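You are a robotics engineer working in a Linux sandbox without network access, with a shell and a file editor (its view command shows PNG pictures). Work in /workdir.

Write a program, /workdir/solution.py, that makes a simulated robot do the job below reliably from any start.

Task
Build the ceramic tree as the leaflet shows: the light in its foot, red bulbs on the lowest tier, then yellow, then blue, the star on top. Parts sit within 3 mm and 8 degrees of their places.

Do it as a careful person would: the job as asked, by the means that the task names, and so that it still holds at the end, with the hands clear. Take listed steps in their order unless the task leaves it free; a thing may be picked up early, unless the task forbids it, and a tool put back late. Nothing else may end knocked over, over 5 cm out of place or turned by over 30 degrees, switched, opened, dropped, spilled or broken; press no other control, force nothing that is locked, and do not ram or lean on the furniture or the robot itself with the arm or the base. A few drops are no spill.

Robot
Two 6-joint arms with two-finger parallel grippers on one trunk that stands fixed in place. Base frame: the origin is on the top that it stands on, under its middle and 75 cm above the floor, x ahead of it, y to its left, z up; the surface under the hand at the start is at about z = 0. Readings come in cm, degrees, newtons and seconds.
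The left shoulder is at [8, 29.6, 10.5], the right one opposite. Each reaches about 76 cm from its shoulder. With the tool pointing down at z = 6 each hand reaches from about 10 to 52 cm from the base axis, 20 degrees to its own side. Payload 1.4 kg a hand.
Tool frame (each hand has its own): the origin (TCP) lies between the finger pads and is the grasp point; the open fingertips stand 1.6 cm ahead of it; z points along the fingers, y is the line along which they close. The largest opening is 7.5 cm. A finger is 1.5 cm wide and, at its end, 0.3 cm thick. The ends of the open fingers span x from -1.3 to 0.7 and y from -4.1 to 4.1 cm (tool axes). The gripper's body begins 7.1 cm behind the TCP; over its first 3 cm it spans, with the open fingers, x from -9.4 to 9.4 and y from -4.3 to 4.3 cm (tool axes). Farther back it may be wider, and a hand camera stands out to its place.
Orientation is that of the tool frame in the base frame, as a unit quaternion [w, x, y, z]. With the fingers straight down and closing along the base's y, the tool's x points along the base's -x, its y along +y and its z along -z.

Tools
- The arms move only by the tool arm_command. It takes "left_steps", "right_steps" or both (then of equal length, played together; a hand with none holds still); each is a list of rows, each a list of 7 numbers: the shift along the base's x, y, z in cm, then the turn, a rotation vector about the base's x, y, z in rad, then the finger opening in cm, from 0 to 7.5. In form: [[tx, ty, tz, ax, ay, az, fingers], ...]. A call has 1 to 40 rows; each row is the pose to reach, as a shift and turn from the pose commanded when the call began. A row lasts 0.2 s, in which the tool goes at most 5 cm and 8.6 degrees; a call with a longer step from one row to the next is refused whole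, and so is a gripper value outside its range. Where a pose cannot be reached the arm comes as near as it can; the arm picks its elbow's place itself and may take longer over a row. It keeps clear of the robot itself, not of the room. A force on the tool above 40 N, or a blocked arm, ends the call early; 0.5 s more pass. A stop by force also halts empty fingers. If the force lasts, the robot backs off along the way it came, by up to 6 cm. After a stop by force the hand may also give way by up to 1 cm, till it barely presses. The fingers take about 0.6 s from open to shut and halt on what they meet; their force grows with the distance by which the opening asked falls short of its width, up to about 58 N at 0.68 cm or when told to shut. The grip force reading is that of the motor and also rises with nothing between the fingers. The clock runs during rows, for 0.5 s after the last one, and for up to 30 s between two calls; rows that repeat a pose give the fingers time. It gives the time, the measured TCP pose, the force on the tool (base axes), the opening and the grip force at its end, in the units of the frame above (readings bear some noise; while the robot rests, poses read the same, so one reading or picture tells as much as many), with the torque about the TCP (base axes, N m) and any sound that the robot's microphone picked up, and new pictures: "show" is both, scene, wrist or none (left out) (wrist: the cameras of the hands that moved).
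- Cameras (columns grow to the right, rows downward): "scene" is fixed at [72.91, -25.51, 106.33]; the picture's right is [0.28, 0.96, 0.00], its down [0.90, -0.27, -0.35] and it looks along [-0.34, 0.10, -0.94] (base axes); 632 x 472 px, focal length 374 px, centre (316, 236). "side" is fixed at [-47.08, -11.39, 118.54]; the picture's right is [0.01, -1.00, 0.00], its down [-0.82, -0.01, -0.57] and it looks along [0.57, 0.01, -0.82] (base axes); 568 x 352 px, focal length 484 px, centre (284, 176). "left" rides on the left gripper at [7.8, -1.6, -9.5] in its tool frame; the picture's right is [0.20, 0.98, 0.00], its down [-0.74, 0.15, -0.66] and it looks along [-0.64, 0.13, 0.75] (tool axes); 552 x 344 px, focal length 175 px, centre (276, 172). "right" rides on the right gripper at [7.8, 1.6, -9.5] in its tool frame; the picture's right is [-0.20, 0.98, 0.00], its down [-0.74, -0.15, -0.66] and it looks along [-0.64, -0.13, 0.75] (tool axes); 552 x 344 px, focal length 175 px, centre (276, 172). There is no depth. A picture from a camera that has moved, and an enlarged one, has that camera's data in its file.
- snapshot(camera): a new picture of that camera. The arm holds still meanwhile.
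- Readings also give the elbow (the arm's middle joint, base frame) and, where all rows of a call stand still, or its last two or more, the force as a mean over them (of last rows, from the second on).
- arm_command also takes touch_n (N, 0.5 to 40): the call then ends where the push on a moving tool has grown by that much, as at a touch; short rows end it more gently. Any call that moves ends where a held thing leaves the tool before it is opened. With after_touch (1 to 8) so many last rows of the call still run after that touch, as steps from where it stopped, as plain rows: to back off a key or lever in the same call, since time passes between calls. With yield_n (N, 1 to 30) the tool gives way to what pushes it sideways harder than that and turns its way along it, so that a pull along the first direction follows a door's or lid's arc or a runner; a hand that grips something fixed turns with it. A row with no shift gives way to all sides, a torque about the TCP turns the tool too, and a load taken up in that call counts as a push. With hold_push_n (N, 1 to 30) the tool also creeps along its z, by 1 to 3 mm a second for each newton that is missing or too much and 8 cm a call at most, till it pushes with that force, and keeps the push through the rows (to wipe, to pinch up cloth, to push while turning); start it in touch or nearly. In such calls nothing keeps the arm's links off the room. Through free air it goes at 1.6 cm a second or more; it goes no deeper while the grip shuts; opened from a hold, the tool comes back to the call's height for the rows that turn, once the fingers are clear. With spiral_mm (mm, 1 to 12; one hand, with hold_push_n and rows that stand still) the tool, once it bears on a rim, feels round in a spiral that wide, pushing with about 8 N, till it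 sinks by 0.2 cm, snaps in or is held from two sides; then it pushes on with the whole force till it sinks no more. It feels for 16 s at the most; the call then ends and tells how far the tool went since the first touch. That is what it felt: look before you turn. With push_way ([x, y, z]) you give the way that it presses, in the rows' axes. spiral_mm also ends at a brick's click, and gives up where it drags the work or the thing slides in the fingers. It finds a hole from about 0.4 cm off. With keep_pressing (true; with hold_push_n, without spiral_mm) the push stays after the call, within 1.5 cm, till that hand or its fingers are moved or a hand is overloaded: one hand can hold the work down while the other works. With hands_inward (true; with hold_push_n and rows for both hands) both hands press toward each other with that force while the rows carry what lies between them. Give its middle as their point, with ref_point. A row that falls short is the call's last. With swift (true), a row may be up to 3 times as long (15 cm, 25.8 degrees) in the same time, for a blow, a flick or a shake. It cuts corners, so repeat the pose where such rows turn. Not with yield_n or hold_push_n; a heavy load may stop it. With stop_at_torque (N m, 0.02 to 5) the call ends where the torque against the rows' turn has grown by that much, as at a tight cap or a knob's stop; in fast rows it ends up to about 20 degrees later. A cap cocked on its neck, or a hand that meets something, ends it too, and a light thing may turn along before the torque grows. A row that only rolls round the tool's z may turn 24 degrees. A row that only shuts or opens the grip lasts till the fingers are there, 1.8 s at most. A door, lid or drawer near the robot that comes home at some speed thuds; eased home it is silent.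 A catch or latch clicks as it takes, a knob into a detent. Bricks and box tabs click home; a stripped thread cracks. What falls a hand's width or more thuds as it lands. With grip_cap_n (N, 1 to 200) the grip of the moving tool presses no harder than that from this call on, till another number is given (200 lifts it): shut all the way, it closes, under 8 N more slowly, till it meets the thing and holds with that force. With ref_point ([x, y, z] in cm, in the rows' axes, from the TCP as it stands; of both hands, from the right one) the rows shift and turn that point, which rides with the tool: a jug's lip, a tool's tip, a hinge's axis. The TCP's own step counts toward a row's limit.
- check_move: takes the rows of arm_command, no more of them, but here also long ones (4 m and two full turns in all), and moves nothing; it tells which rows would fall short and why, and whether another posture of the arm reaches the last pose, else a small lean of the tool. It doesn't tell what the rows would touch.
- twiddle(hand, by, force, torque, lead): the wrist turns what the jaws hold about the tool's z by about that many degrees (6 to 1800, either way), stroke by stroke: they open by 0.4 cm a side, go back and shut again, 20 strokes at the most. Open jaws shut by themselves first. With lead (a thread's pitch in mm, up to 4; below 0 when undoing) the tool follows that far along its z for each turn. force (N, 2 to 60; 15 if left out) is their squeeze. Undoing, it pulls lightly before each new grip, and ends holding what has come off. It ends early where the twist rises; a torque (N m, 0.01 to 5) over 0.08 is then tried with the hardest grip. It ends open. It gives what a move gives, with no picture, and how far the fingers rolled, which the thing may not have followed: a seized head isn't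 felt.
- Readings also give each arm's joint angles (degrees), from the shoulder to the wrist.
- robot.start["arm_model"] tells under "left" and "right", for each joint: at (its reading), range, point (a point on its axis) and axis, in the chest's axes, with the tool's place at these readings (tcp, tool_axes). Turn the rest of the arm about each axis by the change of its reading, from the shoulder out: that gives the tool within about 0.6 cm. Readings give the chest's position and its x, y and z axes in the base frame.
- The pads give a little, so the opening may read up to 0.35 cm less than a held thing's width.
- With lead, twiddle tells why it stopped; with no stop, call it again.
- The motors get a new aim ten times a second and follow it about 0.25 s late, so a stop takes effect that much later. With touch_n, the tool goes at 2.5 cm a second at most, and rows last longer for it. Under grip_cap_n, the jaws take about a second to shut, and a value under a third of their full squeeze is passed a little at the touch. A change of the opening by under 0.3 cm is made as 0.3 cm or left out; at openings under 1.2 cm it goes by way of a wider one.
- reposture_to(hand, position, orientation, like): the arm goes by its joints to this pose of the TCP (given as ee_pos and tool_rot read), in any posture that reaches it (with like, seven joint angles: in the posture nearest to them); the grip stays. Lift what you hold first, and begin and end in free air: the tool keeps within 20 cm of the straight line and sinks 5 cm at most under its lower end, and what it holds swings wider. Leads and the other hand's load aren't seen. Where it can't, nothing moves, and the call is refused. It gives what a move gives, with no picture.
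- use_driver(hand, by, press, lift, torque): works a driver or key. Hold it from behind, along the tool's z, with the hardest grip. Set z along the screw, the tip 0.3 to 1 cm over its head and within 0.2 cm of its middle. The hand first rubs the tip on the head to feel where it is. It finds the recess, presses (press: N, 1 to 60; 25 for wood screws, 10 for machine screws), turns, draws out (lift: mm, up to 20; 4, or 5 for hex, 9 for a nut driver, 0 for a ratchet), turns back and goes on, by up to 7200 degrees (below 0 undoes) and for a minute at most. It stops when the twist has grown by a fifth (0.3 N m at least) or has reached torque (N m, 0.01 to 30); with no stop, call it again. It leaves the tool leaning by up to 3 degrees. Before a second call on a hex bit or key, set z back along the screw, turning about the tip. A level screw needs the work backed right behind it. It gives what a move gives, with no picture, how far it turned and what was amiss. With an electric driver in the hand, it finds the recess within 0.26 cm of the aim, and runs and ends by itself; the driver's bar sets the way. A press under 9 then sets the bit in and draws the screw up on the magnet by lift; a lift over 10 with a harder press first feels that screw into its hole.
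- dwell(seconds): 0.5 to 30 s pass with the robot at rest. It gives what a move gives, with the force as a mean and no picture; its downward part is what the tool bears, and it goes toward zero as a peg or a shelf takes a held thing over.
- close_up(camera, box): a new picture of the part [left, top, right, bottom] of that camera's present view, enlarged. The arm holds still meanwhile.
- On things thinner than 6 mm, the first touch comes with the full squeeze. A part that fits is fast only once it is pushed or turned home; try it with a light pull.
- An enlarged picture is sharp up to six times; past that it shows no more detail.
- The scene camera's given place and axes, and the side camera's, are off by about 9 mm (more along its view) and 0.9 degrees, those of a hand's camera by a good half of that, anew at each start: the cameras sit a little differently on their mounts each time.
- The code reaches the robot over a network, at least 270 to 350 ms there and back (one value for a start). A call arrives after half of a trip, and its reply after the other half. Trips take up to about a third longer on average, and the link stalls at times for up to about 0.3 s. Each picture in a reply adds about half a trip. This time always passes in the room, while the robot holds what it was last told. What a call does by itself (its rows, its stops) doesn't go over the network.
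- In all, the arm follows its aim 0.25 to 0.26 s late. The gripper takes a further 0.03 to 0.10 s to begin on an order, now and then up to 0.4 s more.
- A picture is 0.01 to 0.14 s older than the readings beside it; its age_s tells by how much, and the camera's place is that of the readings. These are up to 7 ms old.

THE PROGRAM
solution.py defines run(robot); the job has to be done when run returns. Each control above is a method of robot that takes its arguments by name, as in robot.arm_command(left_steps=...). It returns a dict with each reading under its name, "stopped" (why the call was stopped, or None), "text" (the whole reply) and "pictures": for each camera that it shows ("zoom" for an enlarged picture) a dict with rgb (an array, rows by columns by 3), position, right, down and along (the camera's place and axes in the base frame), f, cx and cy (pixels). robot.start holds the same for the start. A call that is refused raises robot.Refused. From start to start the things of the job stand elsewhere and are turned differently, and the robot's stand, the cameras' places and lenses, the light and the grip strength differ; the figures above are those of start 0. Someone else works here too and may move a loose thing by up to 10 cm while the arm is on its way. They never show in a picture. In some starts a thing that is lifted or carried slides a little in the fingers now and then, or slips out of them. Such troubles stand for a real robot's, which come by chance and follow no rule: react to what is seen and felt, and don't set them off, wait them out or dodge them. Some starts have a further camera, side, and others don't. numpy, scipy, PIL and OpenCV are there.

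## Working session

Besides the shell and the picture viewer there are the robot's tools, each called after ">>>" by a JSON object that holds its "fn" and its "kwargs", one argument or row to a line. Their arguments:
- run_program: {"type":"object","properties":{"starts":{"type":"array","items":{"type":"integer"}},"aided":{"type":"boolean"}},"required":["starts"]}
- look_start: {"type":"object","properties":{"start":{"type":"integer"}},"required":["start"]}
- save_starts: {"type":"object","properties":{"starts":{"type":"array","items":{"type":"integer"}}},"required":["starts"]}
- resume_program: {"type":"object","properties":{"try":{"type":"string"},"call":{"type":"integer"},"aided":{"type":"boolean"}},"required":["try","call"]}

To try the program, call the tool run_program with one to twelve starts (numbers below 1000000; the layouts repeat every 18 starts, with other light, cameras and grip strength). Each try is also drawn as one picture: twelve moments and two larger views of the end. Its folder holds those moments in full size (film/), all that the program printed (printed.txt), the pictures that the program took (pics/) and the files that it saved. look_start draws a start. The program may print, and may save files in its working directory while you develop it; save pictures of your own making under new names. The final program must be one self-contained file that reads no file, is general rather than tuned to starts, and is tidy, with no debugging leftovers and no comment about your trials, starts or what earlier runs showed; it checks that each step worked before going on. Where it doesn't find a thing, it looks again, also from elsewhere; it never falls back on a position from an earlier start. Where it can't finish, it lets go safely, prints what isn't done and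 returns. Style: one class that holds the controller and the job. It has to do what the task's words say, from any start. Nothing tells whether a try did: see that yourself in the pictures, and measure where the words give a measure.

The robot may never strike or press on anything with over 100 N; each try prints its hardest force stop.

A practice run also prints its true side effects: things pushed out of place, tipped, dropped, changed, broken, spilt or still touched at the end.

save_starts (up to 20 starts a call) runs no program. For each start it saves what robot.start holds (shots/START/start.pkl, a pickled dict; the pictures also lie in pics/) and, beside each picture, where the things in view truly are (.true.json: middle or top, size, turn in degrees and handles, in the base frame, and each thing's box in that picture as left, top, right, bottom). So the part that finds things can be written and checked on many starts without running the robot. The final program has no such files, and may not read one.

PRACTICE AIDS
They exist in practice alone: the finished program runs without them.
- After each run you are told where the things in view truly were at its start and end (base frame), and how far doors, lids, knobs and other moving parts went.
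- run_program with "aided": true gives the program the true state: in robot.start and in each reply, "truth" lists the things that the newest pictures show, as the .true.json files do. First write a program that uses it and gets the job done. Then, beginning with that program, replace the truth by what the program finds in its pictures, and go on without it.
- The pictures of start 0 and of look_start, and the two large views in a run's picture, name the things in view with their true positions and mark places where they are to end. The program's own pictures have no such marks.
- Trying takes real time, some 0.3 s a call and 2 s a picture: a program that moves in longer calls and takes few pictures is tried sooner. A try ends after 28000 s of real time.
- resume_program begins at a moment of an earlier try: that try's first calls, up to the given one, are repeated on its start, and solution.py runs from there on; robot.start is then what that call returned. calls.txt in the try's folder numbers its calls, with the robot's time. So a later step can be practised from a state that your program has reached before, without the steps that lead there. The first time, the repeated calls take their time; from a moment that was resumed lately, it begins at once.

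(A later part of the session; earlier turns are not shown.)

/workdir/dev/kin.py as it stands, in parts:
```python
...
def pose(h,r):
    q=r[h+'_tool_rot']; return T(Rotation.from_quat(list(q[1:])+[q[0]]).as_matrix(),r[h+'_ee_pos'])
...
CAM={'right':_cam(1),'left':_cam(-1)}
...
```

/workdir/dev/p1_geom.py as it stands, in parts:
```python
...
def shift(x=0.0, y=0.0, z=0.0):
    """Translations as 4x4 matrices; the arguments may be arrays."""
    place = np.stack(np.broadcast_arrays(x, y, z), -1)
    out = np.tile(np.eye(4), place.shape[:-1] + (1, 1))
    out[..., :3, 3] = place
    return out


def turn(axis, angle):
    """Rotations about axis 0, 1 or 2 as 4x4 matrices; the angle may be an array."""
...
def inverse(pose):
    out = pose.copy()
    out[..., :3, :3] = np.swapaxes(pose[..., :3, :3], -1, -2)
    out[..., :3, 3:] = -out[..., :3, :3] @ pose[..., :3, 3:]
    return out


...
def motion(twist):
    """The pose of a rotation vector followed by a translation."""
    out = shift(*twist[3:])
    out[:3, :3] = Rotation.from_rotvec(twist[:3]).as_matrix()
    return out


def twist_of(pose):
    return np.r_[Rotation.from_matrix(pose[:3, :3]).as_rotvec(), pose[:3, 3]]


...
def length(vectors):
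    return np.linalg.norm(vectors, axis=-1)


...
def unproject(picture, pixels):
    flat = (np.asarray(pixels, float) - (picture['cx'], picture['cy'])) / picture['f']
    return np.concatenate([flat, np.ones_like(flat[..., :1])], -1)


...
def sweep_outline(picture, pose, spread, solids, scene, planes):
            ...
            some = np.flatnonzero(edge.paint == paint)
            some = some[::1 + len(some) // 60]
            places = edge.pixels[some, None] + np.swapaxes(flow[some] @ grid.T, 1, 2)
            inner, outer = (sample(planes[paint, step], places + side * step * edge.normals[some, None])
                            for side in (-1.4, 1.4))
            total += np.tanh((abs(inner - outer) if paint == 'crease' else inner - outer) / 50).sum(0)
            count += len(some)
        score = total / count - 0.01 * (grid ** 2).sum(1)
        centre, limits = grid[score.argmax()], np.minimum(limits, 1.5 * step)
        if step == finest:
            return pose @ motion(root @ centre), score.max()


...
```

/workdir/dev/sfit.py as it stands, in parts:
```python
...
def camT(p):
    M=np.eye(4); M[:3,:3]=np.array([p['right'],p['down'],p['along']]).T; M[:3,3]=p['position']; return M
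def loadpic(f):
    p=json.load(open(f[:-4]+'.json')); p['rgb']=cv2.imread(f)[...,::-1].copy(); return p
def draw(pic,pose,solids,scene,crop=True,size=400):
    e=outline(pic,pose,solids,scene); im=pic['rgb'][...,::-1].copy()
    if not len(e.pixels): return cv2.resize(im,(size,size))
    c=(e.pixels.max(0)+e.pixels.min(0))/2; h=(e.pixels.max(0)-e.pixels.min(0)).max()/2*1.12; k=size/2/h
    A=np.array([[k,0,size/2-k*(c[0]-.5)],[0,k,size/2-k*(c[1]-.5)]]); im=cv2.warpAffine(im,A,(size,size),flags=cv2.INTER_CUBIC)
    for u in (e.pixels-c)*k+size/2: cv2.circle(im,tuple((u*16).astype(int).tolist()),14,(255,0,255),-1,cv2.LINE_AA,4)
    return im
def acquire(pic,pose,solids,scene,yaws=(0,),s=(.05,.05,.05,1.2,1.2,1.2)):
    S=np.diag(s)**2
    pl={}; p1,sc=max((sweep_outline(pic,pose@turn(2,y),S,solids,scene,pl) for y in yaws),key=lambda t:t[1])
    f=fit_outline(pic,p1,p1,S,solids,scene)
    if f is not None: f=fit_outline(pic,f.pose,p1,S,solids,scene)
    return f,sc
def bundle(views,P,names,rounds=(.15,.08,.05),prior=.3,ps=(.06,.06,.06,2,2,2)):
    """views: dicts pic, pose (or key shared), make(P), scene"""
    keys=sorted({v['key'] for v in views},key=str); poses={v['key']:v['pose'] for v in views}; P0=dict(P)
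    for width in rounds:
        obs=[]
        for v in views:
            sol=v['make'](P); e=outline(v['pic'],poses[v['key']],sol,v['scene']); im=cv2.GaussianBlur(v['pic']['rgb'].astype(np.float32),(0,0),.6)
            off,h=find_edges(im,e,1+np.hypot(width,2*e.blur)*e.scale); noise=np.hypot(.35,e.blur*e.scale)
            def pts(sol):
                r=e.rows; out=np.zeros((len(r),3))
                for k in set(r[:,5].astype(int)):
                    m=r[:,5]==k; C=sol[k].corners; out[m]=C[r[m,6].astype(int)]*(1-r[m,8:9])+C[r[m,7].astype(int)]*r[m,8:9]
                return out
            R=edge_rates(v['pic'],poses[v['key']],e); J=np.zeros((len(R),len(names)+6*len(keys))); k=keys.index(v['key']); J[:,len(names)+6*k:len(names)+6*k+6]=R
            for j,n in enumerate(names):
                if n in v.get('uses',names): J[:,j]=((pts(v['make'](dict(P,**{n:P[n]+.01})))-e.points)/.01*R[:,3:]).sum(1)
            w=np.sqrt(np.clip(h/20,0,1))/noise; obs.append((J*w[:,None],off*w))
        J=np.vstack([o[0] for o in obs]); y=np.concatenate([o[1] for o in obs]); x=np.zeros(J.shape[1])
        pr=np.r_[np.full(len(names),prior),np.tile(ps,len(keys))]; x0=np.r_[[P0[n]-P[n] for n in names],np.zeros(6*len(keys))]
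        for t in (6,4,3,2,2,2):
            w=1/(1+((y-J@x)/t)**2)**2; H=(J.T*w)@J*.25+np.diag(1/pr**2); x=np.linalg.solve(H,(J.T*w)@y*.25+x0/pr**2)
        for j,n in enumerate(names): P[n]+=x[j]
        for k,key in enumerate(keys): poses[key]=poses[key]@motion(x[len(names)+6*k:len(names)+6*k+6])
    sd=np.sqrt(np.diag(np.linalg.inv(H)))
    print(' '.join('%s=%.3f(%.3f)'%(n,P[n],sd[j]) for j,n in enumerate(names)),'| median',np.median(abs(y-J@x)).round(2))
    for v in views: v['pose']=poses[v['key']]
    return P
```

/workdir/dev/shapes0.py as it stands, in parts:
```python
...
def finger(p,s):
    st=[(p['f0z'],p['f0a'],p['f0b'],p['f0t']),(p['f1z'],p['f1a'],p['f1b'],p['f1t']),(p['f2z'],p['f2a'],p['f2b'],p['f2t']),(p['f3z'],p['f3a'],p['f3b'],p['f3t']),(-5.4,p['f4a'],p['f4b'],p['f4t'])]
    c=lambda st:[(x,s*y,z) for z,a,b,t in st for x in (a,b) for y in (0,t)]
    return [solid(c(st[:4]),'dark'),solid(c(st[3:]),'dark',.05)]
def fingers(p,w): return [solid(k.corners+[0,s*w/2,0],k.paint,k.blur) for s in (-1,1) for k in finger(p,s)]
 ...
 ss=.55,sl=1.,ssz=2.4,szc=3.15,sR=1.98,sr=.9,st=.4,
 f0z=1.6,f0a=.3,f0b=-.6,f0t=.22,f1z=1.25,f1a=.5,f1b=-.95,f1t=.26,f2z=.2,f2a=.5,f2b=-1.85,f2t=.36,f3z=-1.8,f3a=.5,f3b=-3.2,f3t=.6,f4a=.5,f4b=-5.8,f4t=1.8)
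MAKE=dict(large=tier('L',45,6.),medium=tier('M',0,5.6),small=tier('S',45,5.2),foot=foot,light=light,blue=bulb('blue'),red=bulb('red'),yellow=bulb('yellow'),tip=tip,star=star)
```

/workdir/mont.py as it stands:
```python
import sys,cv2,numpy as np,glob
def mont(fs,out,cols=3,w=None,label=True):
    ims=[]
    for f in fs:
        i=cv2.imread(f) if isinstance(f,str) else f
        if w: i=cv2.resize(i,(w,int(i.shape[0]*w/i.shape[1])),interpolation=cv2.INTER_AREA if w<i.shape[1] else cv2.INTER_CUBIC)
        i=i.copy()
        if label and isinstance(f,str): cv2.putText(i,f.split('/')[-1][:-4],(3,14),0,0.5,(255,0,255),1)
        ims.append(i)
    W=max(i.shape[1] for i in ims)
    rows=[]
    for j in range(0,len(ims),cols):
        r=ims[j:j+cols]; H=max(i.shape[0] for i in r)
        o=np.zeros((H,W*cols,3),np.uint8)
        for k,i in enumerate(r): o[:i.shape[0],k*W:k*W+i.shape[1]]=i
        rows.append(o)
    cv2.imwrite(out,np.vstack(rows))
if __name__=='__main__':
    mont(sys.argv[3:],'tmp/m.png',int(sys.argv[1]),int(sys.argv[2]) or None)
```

View /workdir/tmp/m.png

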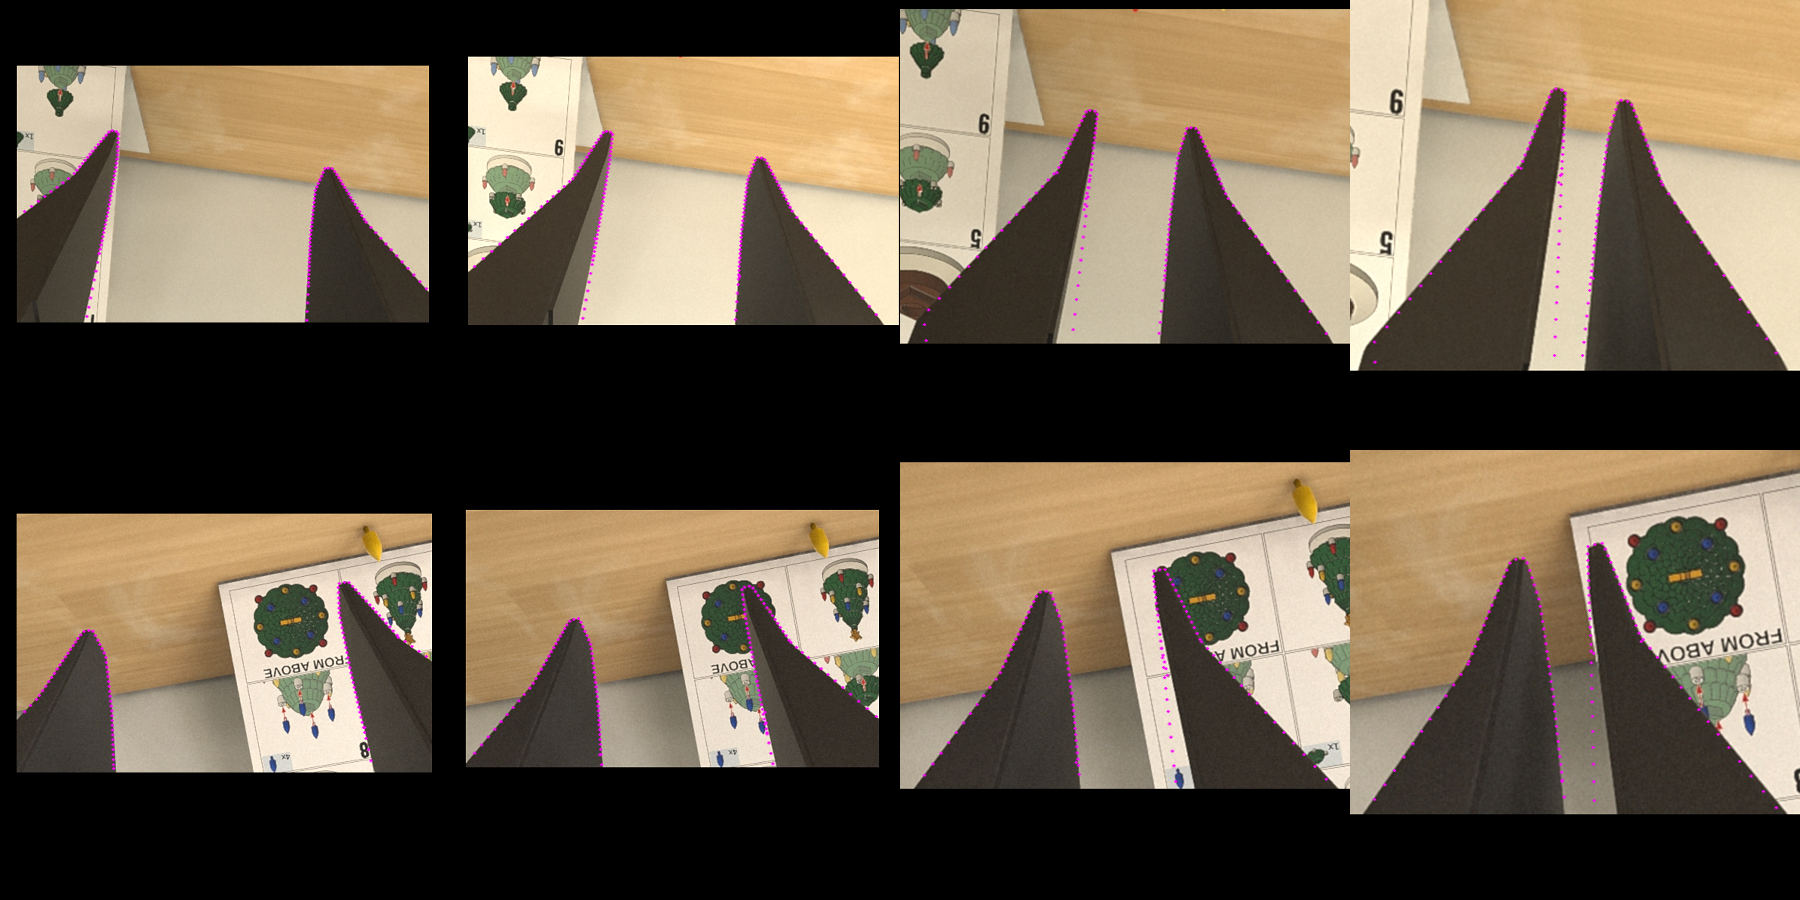

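```bash
cd /workdir/dev; python3 - <<'E'
s=open('shapes0.py').read()
s=s.replace("c=lambda st:[(x,s*y,z) for z,a,b,t in st for x in (a,b) for y in (0,t)]","c=lambda st:[(x,s*y,z) for z,a,b,t in st for x in (a,b) for y in (p['f9w']+p['f9i']*(1.6-z)/7,t)]")
s=s.replace("f4t=1.8)","f4t=2.3,f9w=0,f9i=.3)").replace("f3z=-1.8,f3a=.5,f3b=-3.2,f3t=.6","f3z=-1.2,f3a=.5,f3b=-2.8,f3t=.75").replace("f2t=.36","f2t=.5")
open('shapes0.py','w').write(s)
E
cat > sfit_fing.py <<'E'
from sfit import *
import glob
L=pickle.load(open('/workdir/runs/008_start31/log.pkl','rb'))
V=[]
for e in L[:16]:
    w=e['tag'][1]; V.append(dict(pic=e['pic'],key=e['cam'],h=e['cam'],pose=inverse(kin.CAM[e['cam']]),make=lambda p,w=w:fingers(p,w),scene=[]))
S=(.012,.012,.012,.6,.6,.6)
for h in('left','right'):
    v=[v for v in V if v['key']==h][1]; f,sc=acquire(v['pic'],v['pose'],v['make'](P),[],s=S); print(sc,f.share)
    for v in V:
        if v['key']==h: v['pose']=f.pose
names=[n for n in P if n[0]=='f' and n[1].isdigit() and n not in('f0z','f2a')]
P=bundle(V,P,names,rounds=(.25,.2,.15,.1,.06,.05),ps=(.01,.01,.01,1,1,1))
for v in V[::8]: print(v['key'],twist_of(inverse(kin.CAM[v['key']])@inverse(v['pose'])),inverse(v['pose'])[:3,3])
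mont([draw(v['pic'],v['pose'],v['make'](P),[],size=450) for v in V[::2]],'/workdir/tmp/m.png',4)
pickle.dump(P,open('/workdir/dev/P.pkl','wb'))
D={'left':[],'right':[]}
for f in sorted(glob.glob('/workdir/shots/*/start.pkl')):
    s=pickle.load(open(f,'rb'))
    for h in D:
        C=inverse(kin.pose(h,s))@camT(s['pictures'][h]); r,sc=acquire(s['pictures'][h],inverse(C),fingers(P,s[h+'_grip_width']),[],s=(.03,.03,.03,.7,.7,.7))
        if r.share>.8: D[h].append(np.r_[twist_of(r.pose.__class__(r.pose.shape,buffer=(inverse(C)*0+C@r.pose).tobytes())),twist_of(inverse(C)@inverse(r.pose)),C[:3,3]])
for h in D: print(h,len(D[h]),'\n',np.mean(D[h],0),'\n',np.std(D[h],0))
E
time python3 sfit_fing.py
```

```text
0.6716516313454103 0.6413043478260869
0.6210759493547788 0.78
f0a=0.307(0.265) f0b=-0.498(0.253) f0t=0.220(0.300) f1z=1.594(0.032) f1a=0.481(0.044) f1b=-0.569(0.056) f1t=0.272(0.010) f2z=0.273(0.128) f2b=-1.891(0.120) f2t=0.534(0.028) f3z=-1.024(0.036) f3a=0.586(0.043) f3b=-2.854(0.052) f3t=0.752(0.011) f4a=0.807(0.056) f4b=-5.966(0.090) f4t=2.542(0.024) f9w=-0.015(0.004) f9i=0.265(0.015) | median 0.21
left [-0.047 -0.007 -0.003  0.096 -0.369 -0.554] [ 8.498 -1.666 -9.675]
right [-0.032  0.006  0.018  0.242 -0.648  1.677] [ 7.199  1.743 -7.811]
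left 0 
 nan 
 nan
right 0 
 nan 
 nan
numpy/_core/fromnumeric.py:3860: RuntimeWarning: Mean of empty slice.
  return _methods._mean(a, axis=axis, dtype=dtype,
numpy/_core/_methods.py:144: RuntimeWarning: invalid value encountered in scalar divide
  ret = ret.dtype.type(ret / rcount)
numpy/_core/_methods.py:222: RuntimeWarning: Degrees of freedom <= 0 for slice
  ret = _var(a, axis=axis, dtype=dtype, out=out, ddof=ddof,
numpy/_core/_methods.py:180: RuntimeWarning: invalid value encountered in divide
  arrmean = um.true_divide(arrmean, div, out=arrmean,
numpy/_core/_methods.py:214: RuntimeWarning: invalid value encountered in scalar divide
  ret = ret.dtype.type(ret / rcount)

real	0m5.266s
user	0m5.616s
sys	0m0.432s
```

```bash
cd /workdir/dev; cat > sfit_fing2.py <<'E'
from sfit import *
import glob
P=pickle.load(open('/workdir/dev/P.pkl','rb'))
D={'left':[],'right':[]}; ims=[]
for f in sorted(glob.glob('/workdir/shots/*/start.pkl')):
    s=pickle.load(open(f,'rb'))
    for h in D:
        p=dict(s['pictures'][h]); C=inverse(kin.pose(h,s))@camT(p); p['rgb']=p['rgb'][:290]
        r,sc=acquire(p,inverse(C),fingers(P,s[h+'_grip_width']),[],s=(.03,.03,.03,.7,.7,.7))
        if r.share>.7: D[h].append(np.r_[twist_of(C@r.pose),twist_of(inverse(C)@inverse(r.pose)),C[:3,3]])
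        if len(ims)<8: ims.append(draw(p,r.pose,fingers(P,7.5),[],size=450))
for h in D: print(h,len(D[h]),'\n',np.mean(D[h],0),'\n',np.std(D[h],0))
mont(ims,'/workdir/tmp/m.png',4)
E
time python3 sfit_fing2.py
```

```text
left 14 
 [ 0.001  0.041 -0.002  0.097  0.123 -0.492 -0.04  -0.006 -0.003 -0.067 -0.75   0.426  7.767 -1.648 -9.509] 
 [0.007 0.004 0.004 0.531 0.233 0.238 0.004 0.005 0.005 0.197 0.331 0.495 0.05  0.052 0.017]
right 14 
 [-0.     0.041  0.003  0.324  0.106 -0.76  -0.04   0.008  0.003 -0.13  -0.714  0.805  7.824  1.609 -9.523] 
 [0.004 0.007 0.006 0.516 0.248 0.508 0.006 0.005 0.006 0.215 0.278 0.667 0.11  0.062 0.016]
real	0m2.699s
user	0m2.594s
sys	0m0.326s
```

```bash
cd /workdir/dev; cat > sfit_fing2.py <<'E'
from sfit import *
import glob
P=pickle.load(open('/workdir/dev/P.pkl','rb'))
D={'left':[],'right':[]}; ims=[]
A=motion(np.array([0,.041,0,.2,0,-.62]))
for f in sorted(glob.glob('/workdir/shots/*/start.pkl')):
    s=pickle.load(open(f,'rb'))
    for h in D:
        p=dict(s['pictures'][h]); C=inverse(kin.pose(h,s))@camT(p); p['rgb']=p['rgb'][:290]
        r,sc=acquire(p,inverse(C)@A,fingers(P,s[h+'_grip_width']),[],s=(.015,.015,.015,.7,.7,.7))
        if r.share>.6: D[h].append(np.r_[twist_of(C@r.pose),twist_of(inverse(C)@A@inverse(r.pose)),C[:3,3],r.share])
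        else: print(f,h,r.share,sc,s[h+'_grip_width'],p['f'])
        if len(ims)<8 and r.share<.7: ims.append(draw(p,r.pose,fingers(P,7.5),[],size=450))
for h in D: print(h,len(D[h]),'\n',np.mean(D[h],0),'\n',np.std(D[h],0))
mont(ims,'/workdir/tmp/m.png',4)
E
time python3 sfit_fing2.py
```

```text
/workdir/shots/1000/start.pkl left 0.5902777777777778 0.5332186734819424 7.5 174.9
/workdir/shots/1002/start.pkl left 0.4825174825174825 0.6066771160187946 7.5 174.9
/workdir/shots/12/start.pkl right 0.5766423357664233 0.5892992356017894 7.51 174.9
/workdir/shots/13/start.pkl right 0.5428571428571428 0.6101389755488236 7.5 174.9
/workdir/shots/14/start.pkl right 0.5974025974025974 0.5125360011174296 7.5 174.9
/workdir/shots/18/start.pkl left 0.5862068965517241 0.5574498087201276 7.5 174.9
/workdir/shots/2/start.pkl left 0.584 0.5307603590355231 7.49 174.9
/workdir/shots/20/start.pkl left 0.5 0.5496753982490671 7.5 174.9
/workdir/shots/23/start.pkl right 0.5510204081632653 0.6303187259054425 7.5 174.9
/workdir/shots/24/start.pkl left 0.47101449275362317 0.429724997078506 7.5 174.9
/workdir/shots/4/start.pkl left 0.5290322580645161 0.47792739081071933 7.5 174.9
/workdir/shots/5/start.pkl left 0.5571428571428572 0.5566258390407691 7.5 174.9
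/workdir/shots/50004/start.pkl left 0.5434782608695652 0.5402101510100109 7.49 174.9
/workdir/shots/50004/start.pkl right 0.5114503816793893 0.5531554549560627 7.49 174.9
/workdir/shots/6/start.pkl left 0.5972222222222222 0.4149929544792545 7.49 174.9
/workdir/shots/6/start.pkl right 0.5507246376811594 0.5914144143049969 7.49 174.9
/workdir/shots/7/start.pkl right 0.5285714285714286 0.5479502051161015 7.5 174.9
left 24 
 [ 0.001  0.045 -0.001  0.209  0.    -0.309 -0.004 -0.     0.001 -0.     0.166 -0.229  7.793 -1.656 -9.491  0.717] 
 [0.005 0.004 0.004 0.472 0.268 0.402 0.004 0.003 0.005 0.243 0.409 0.473 0.079 0.053 0.059 0.043]
right 27 
 [ 0.002  0.04  -0.001  0.17  -0.011 -0.412  0.001  0.001  0.002 -0.008  0.128 -0.178  7.836  1.615 -9.514  0.705] 
 [0.007 0.007 0.005 0.575 0.433 0.597 0.007 0.004 0.007 0.414 0.359 0.753 0.114 0.073 0.046 0.065]
real	0m2.302s
user	0m2.327s
sys	0m0.235s
```

View /workdir/tmp/m.png

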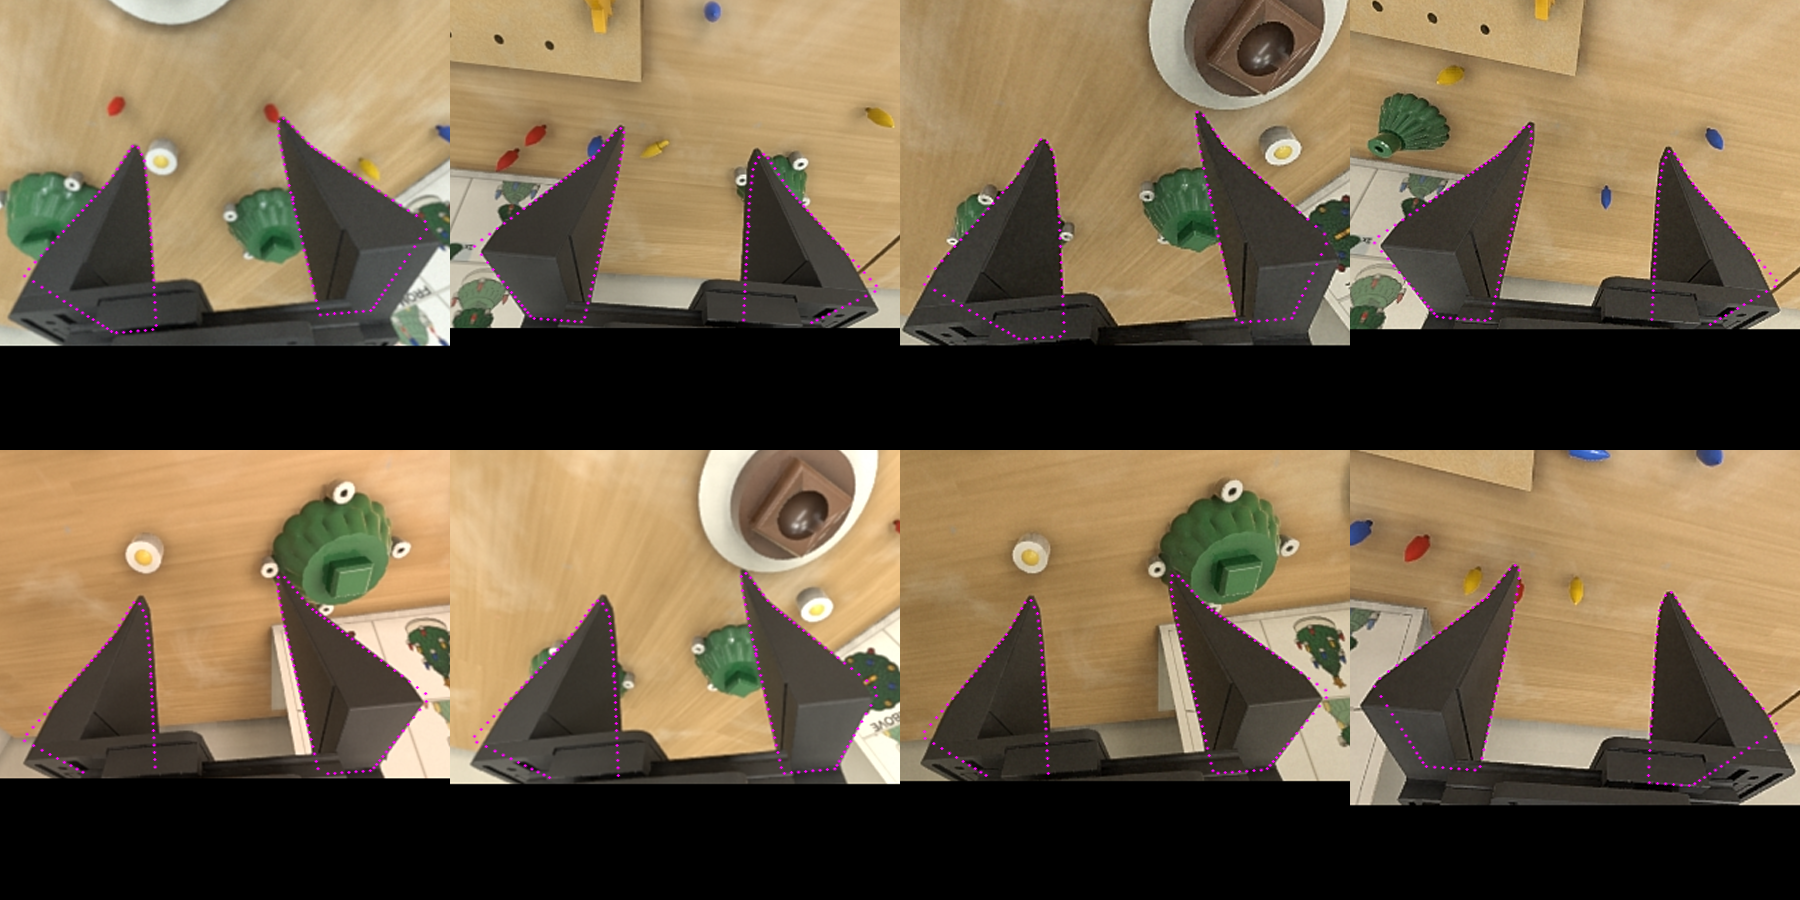

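```bash
cd /workdir/dev; cat >> sfit_fing.py <<'E'
E
python3 - <<'E'
s=open('sfit_fing.py').read()
s=s[:s.index("D={'left'")]
s+='''A=motion(np.array([0,.042,0,.19,0,-.36]))
for v in V: v['pose']=v['pose']@inverse(A)
for k in '0123':
    z=P['f%sz'%k]
    for t in 'ab': P['f'+k+t]+=.042*z+.19
    P['f%sz'%k]=z-.36+.02
P.update(f0z=1.26,f0a=.6,f0b=-.3,f0t=.27,f1z=1.0,f1a=.75,f1b=-.6,f1t=.31)
names=[n for n in P if n[0]=='f' and n[1].isdigit() and n not in('f1z',)]
P=bundle(V,P,names,rounds=(.2,.15,.1,.06,.05),ps=(.0001,.0001,.0001,.001,.001,.001),prior=.15)
pickle.dump(P,open('/workdir/dev/P.pkl','wb'))
'''
open('sfit_fing.py','w').write(s)
E
python3 sfit_fing.py | tail -1
cat > sfit_parts.py <<'E'
from sfit import *
import glob
P=pickle.load(open('P.pkl','rb'))
def truth(n):
    T={}
    for f in glob.glob(f'/workdir/shots/{n}/pics/*.true.json'):
        for t in json.load(open(f))['things']: T[(t['name'],tuple(t['centre']))]=t
    return list(T.values())
NAME={'tree foot':'foot','battery light':'light','large tree tier':'large','medium tree tier':'medium','small tree tier':'small','tree tip':'tip','gold star':'star'}
def tp(n,k):
    t=[t for t in truth(n) if NAME.get(t['name'])==k][0]; return shift(*t['centre'][:2],t['foot_top_z'][0])@turn(2,t['yaw']*DEG)
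V=[]
def add(pic,h,k,W,yaws=(0,),pos=1.2):
    scene=[(inverse(kin.CAM[h]),fingers(P,7.5))]
    f,sc=acquire(pic,inverse(camT(pic))@W,MAKE[k](P),scene,yaws,s=(.04,.04,.04 if k in('foot','large','medium','small','star') else 1e-4,pos,pos,pos))
    print(k,round(sc,2),round(f.share,2),end='; '); V.append(dict(pic=pic,key=len(V),k=k,pose=f.pose,make=MAKE[k],scene=scene))
if __name__=='__main__':
  L=pickle.load(open('/workdir/runs/005_start12/log.pkl','rb'))
  for e in L[:36]:
    if e['tag'][1]=='zoom': k=NAME[e['tag'][0]]; add(e['pic'],e['cam'],k,tp(12,k))
  for e in pickle.load(open('/workdir/runs/008_start31/log.pkl','rb'))[16:]: k=NAME[e['tag'][0]]; add(e['pic'],e['cam'],k,tp(13,k))
  g=lambda n:loadpic('/workdir/runs/007_start12/pics/%03d_zoom.png'%n)
  for n in (56,59,63): add(g(n),'left','small',tp(12,'small'))
  def aim(ns,z):
    A=np.zeros((3,3));b=np.zeros(3)
    for n in ns:
        p=g(n); d=camT(p)[:3,:3]@unproject(p,[276,172]); d/=length(d); Q=np.eye(3)-np.outer(d,d); A+=Q; b+=Q@p['position']
    x=np.linalg.solve(A,b); print(x); return shift(x[0],x[1],z)
  W=aim((6,9,13,16),0)
  for n in (6,9,13,16): add(g(n),'left','tip',W)
  W=aim((21,24,28,31,35,39),.7)
  for n in (21,24,28,31,35,39): add(g(n),'left','star',W,np.radians(np.arange(-90,90,10)))
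  W=aim((44,47,51),0)
  for n in (44,47,51): add(g(n),'left','blue',W)
  pickle.dump([{k:v for k,v in d.items() if k!='make'} for d in V],open('V.pkl','wb'))
  mont([draw(v['pic'],v['pose'],v['make'](P),v['scene'],size=230) for v in V],'/workdir/tmp/m.png',8)
E
time python3 sfit_parts.py
```

```text
f0z=1.208(0.018) f0a=0.739(0.014) f0b=-0.277(0.073) f0t=0.283(0.013) f1a=0.724(0.026) f1b=-0.550(0.036) f1t=0.318(0.019) f2z=-0.053(0.089) f2a=0.644(0.112) f2b=-1.702(0.084) f2t=0.534(0.028) f3z=-1.438(0.032) f3a=0.738(0.016) f3b=-2.837(0.035) f3t=0.756(0.011) f4a=0.732(0.028) f4b=-6.038(0.068) f4t=2.421(0.021) f9w=-0.041(0.005) f9i=0.303(0.014) | median 0.21
large 0.69 0.82; large 0.59 0.71; large 0.42 0.49; large 0.69 0.72; light 0.86 1.0; light 0.82 0.95; light 0.84 0.96; light 0.87 0.98; light 0.83 0.96; medium 0.56 0.78; medium 0.59 0.81; medium 0.7 0.82; foot 0.64 0.61; foot 0.6 0.5; small 0.58 0.77; small 0.51 0.79; small 0.71 0.84; small 0.62 0.8; foot 0.64 0.61; foot 0.62 0.46; foot 0.57 0.69; foot 0.48 0.5; medium 0.46 0.66; medium 0.48 0.8; large 0.39 0.4; large 0.4 0.63; small 0.59 0.84; small 0.51 0.62; small 0.59 0.82; [46.716 11.259  3.487]
tip 0.7 0.73; tip 0.61 0.63; tip 0.68 0.68; tip 0.63 0.75; [33.852 24.65   4.106]
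star 0.8 0.99; star 0.8 0.92; star 0.74 0.7; star 0.73 0.89; star 0.79 0.98; star 0.72 0.89; [25.797 19.986  2.023]
blue 0.85 1.0; blue 0.84 1.0; blue 0.86 1.0; 
real	0m3.932s
user	0m3.868s
sys	0m0.404s
```

View /workdir/tmp/m.png

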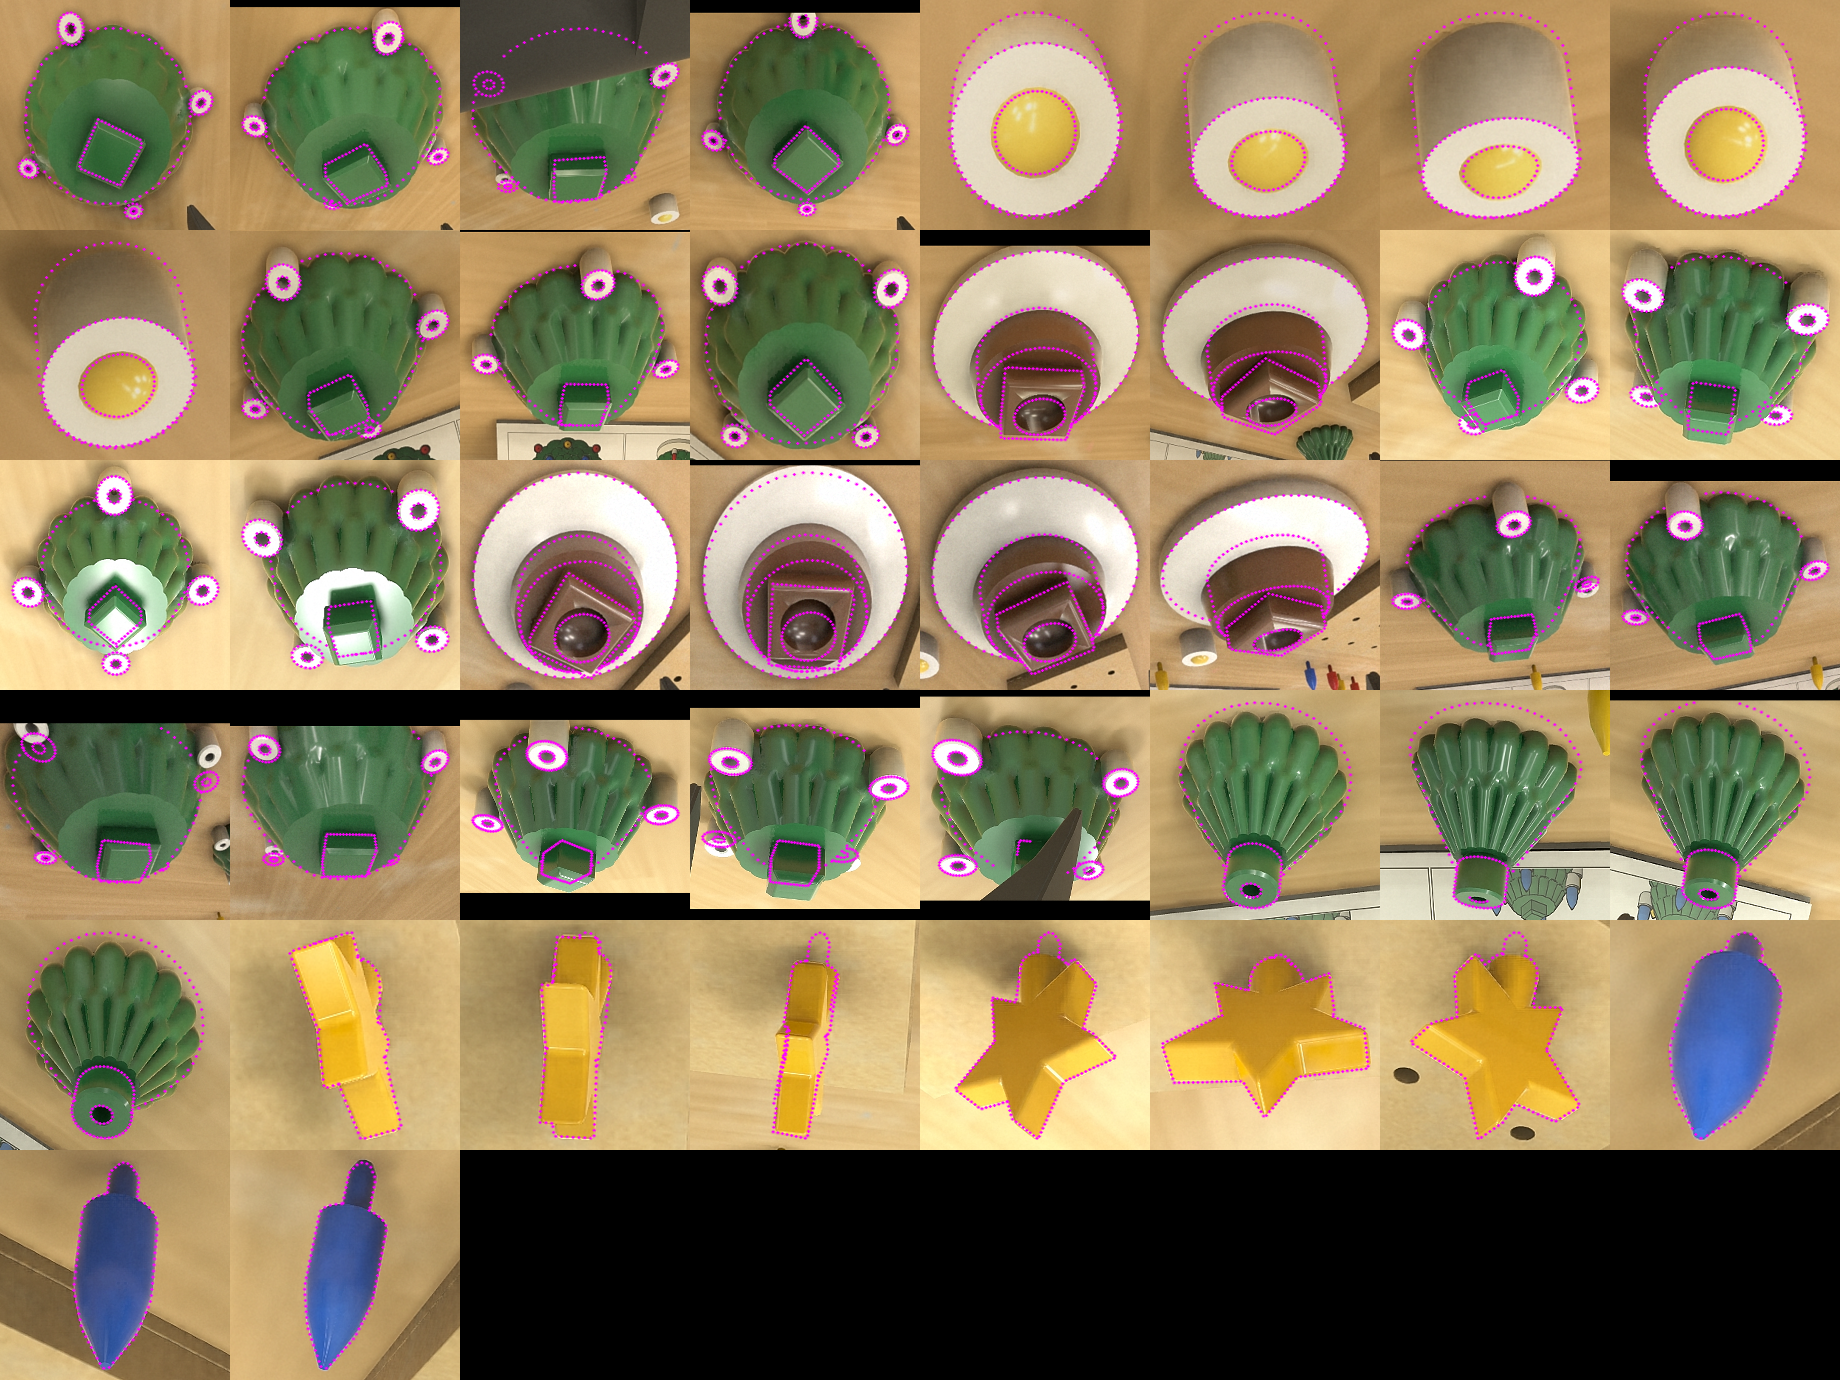

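```bash
cd /workdir/dev; cat > sfit_parts2.py <<'E'
from sfit import *
P=pickle.load(open('P.pkl','rb')); V=pickle.load(open('V.pkl','rb'))
for v in V: v['make']=MAKE[v['k']]
P.update(sz=1.6,ft0=4.0,ft1=3.8,fd=1.0,fz=4.2,fh=2.2,fsc=.3,ld=.8,tr0=2.7)
G={'tiers':(('large','medium','small'),'so sz sc sh sd sp spc Lr0 Lz0 Lr1 Lr2 Lh LR Mr0 Mz0 Mr1 Mr2 Mh Sr0 Sz0 Sr1 Sr2 Sh SR'),'foot':(('foot',),'fd ft0 ft1 fz fh fsc fo'),'light':(('light',),'lz lc ld ld1 ld2'),
'tip':(('tip',),'tr0 tz0 tr1 tr2 tz tc tcc'),'star':(('star',),'ss sl ssz sr st szc'),'blue':(('blue',),'pe pr pc pl b1 br2 b2 br3')}
for g,(ks,names) in G.items():
    W=[v for v in V if v['k'] in ks]
    for rep in range(3):
        for v in W:
            f,sc=acquire(v['pic'],v['pose'],v['make'](P),v['scene'],s=(.03,.03,.03 if g in('tiers','foot','star') else 1e-4,.5,.5,.5)); v['pose']=f.pose; v['share']=f.share
        P=bundle(W,P,names.split(),rounds=(.3,.2,.1) if rep<2 else (.1,.06,.05),ps=(.03,.03,.03,1,1,1))
    print(np.round([v['share'] for v in W],2))
pickle.dump(P,open('P2.pkl','wb')); pickle.dump([{k:v for k,v in d.items() if k!='make'} for d in V],open('V2.pkl','wb'))
mont([draw(v['pic'],v['pose'],v['make'](P),v['scene'],size=230) for v in V if v['k'] not in('star','blue')],'/workdir/tmp/m.png',8)
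E
time python3 sfit_parts2.py | awk 'NR%4==3||NR%4==0'
```

```text
Still running in the background as job /tmp/bash_jobs.1000/bd0c8b722af1 (pid 2111).
```

View /workdir/tmp/m.png

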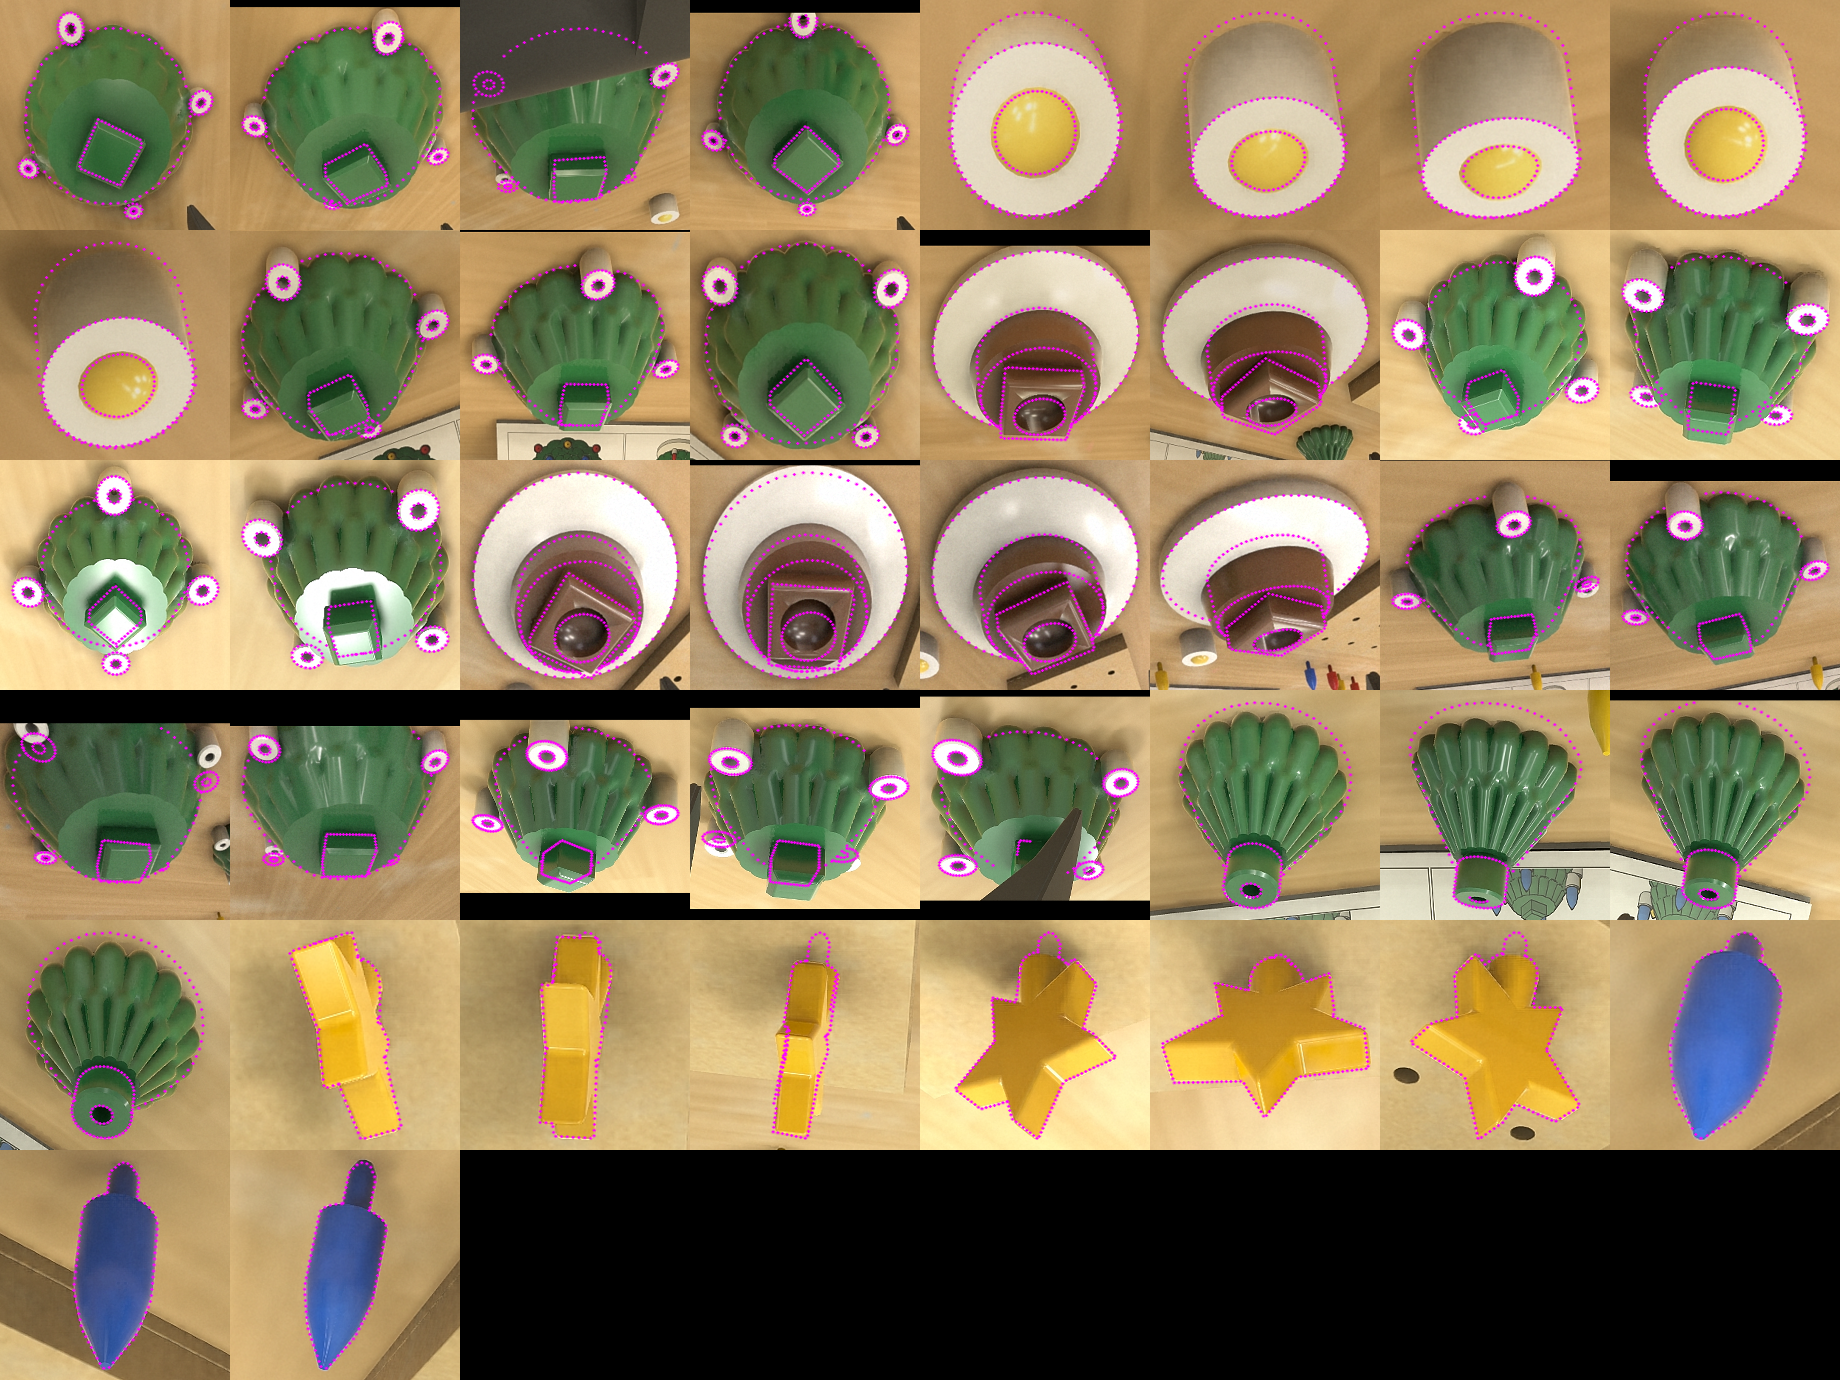

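```bash
kill -- -$(cat /tmp/bash_jobs.1000/bd0c8b722af1/pid); cd /workdir/dev; python3 - <<'E'
s=open('sfit.py').read()
s=s.replace("        obs=[]\n","        obs=[]; cache={}\n        def mk(v,n):\n            key=(id(v['make']),n)\n            if key not in cache: cache[key]=v['make'](P if n is None else dict(P,**{n:P[n]+.01}))\n            return cache[key]\n")
s=s.replace("sol=v['make'](P); e=","sol=mk(v,None); e=").replace("pts(v['make'](dict(P,**{n:P[n]+.01})))","pts(mk(v,n))")
open('sfit.py','w').write(s)
E
export OMP_NUM_THREADS=1 OPENBLAS_NUM_THREADS=1; time timeout 200 python3 -u sfit_parts2.py 2>&1 | tail -30
```

```text
real	3m20.008s
user	3m19.831s
sys	0m0.068s
```

```bash
cd /workdir/dev; python3 - <<'E'
s=open('p1_geom.py').read()
s=s.replace("np.minimum(limits, 1.5 * step)","np.minimum(limits, 1.2 * step)")
open('p1_geom.py','w').write(s)
E
export OMP_NUM_THREADS=1 OPENBLAS_NUM_THREADS=1; time timeout 100 python3 -u sfit_parts2.py > /workdir/tmp/o.txt 2>&1;  awk 'NR%4==3||NR%4==0' /workdir/tmp/o.txt
```

```text
so=0.780(0.003) sz=1.865(0.035) sc=0.144(0.023) sh=0.276(0.003) sd=0.093(0.022) sp=0.728(0.032) spc=0.213(0.041) Lr0=6.821(0.033) Lz0=0.361(0.072) Lr1=6.024(0.051) Lr2=3.511(0.059) Lh=1.770(0.013) LR=7.162(0.030) Mr0=5.409(0.026) Mz0=0.183(0.061) Mr1=4.733(0.044) Mr2=2.683(0.051) Mh=1.347(0.012) Sr0=4.154(0.027) Sz0=0.275(0.058) Sr1=3.549(0.036) Sr2=1.855(0.045) Sh=1.006(0.012) SR=4.463(0.018) | median 0.34
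[0.88 0.93 0.54 0.88 0.91 0.9  0.91 0.94 0.95 0.95 0.92 0.85 0.91 0.86 0.9  0.91 0.93 0.92]
fd=1.265(0.016) ft0=4.062(0.008) ft1=3.894(0.005) fz=3.991(0.015) fh=2.274(0.008) fsc=0.239(0.025) fo=1.572(0.009) | median 0.36
[0.76 0.77 0.9  0.89 0.78 0.67]
lz=2.081(0.033) lc=-0.001(0.008) ld=0.791(0.008) ld1=0.583(0.033) ld2=0.150(0.300) | median 0.09
[1.   0.99 0.99 0.99 0.95]
tr0=3.032(0.047) tz0=0.426(0.089) tr1=2.322(0.052) tr2=1.040(0.070) tz=3.810(0.023) tc=0.910(0.012) tcc=0.100(0.021) | median 0.48
[0.95 0.88 0.92 0.93]
ss=0.528(0.007) sl=0.870(0.038) ssz=2.529(0.079) sr=0.943(0.017) st=0.360(0.007) szc=2.979(0.040) | median 0.27
[0.99 0.93 0.78 0.91 1.   0.92]
pe=0.145(0.035) pr=0.231(0.008) pc=0.163(0.053) pl=1.067(0.034) b1=2.276(0.067) br2=0.470(0.027) b2=2.869(0.075) br3=0.082(0.022) | median 0.09
[1. 1. 1.]
real	0m11.197s
user	0m10.829s
sys	0m0.290s
```

```bash
cd /workdir/dev; cat > sview.py <<'E'
from sfit import *
P=pickle.load(open('P2.pkl','rb')); V=pickle.load(open('V2.pkl','rb'))
mont([draw(V[i]['pic'],V[i]['pose'],MAKE[V[i]['k']](P),V[i]['scene'],size=460) for i in map(int,sys.argv[1:])],'/workdir/tmp/m.png',4)
E
python3 sview.py 25 22 26 27 12 13 21 18 30 32 37 41
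```

```text
(no output)
```

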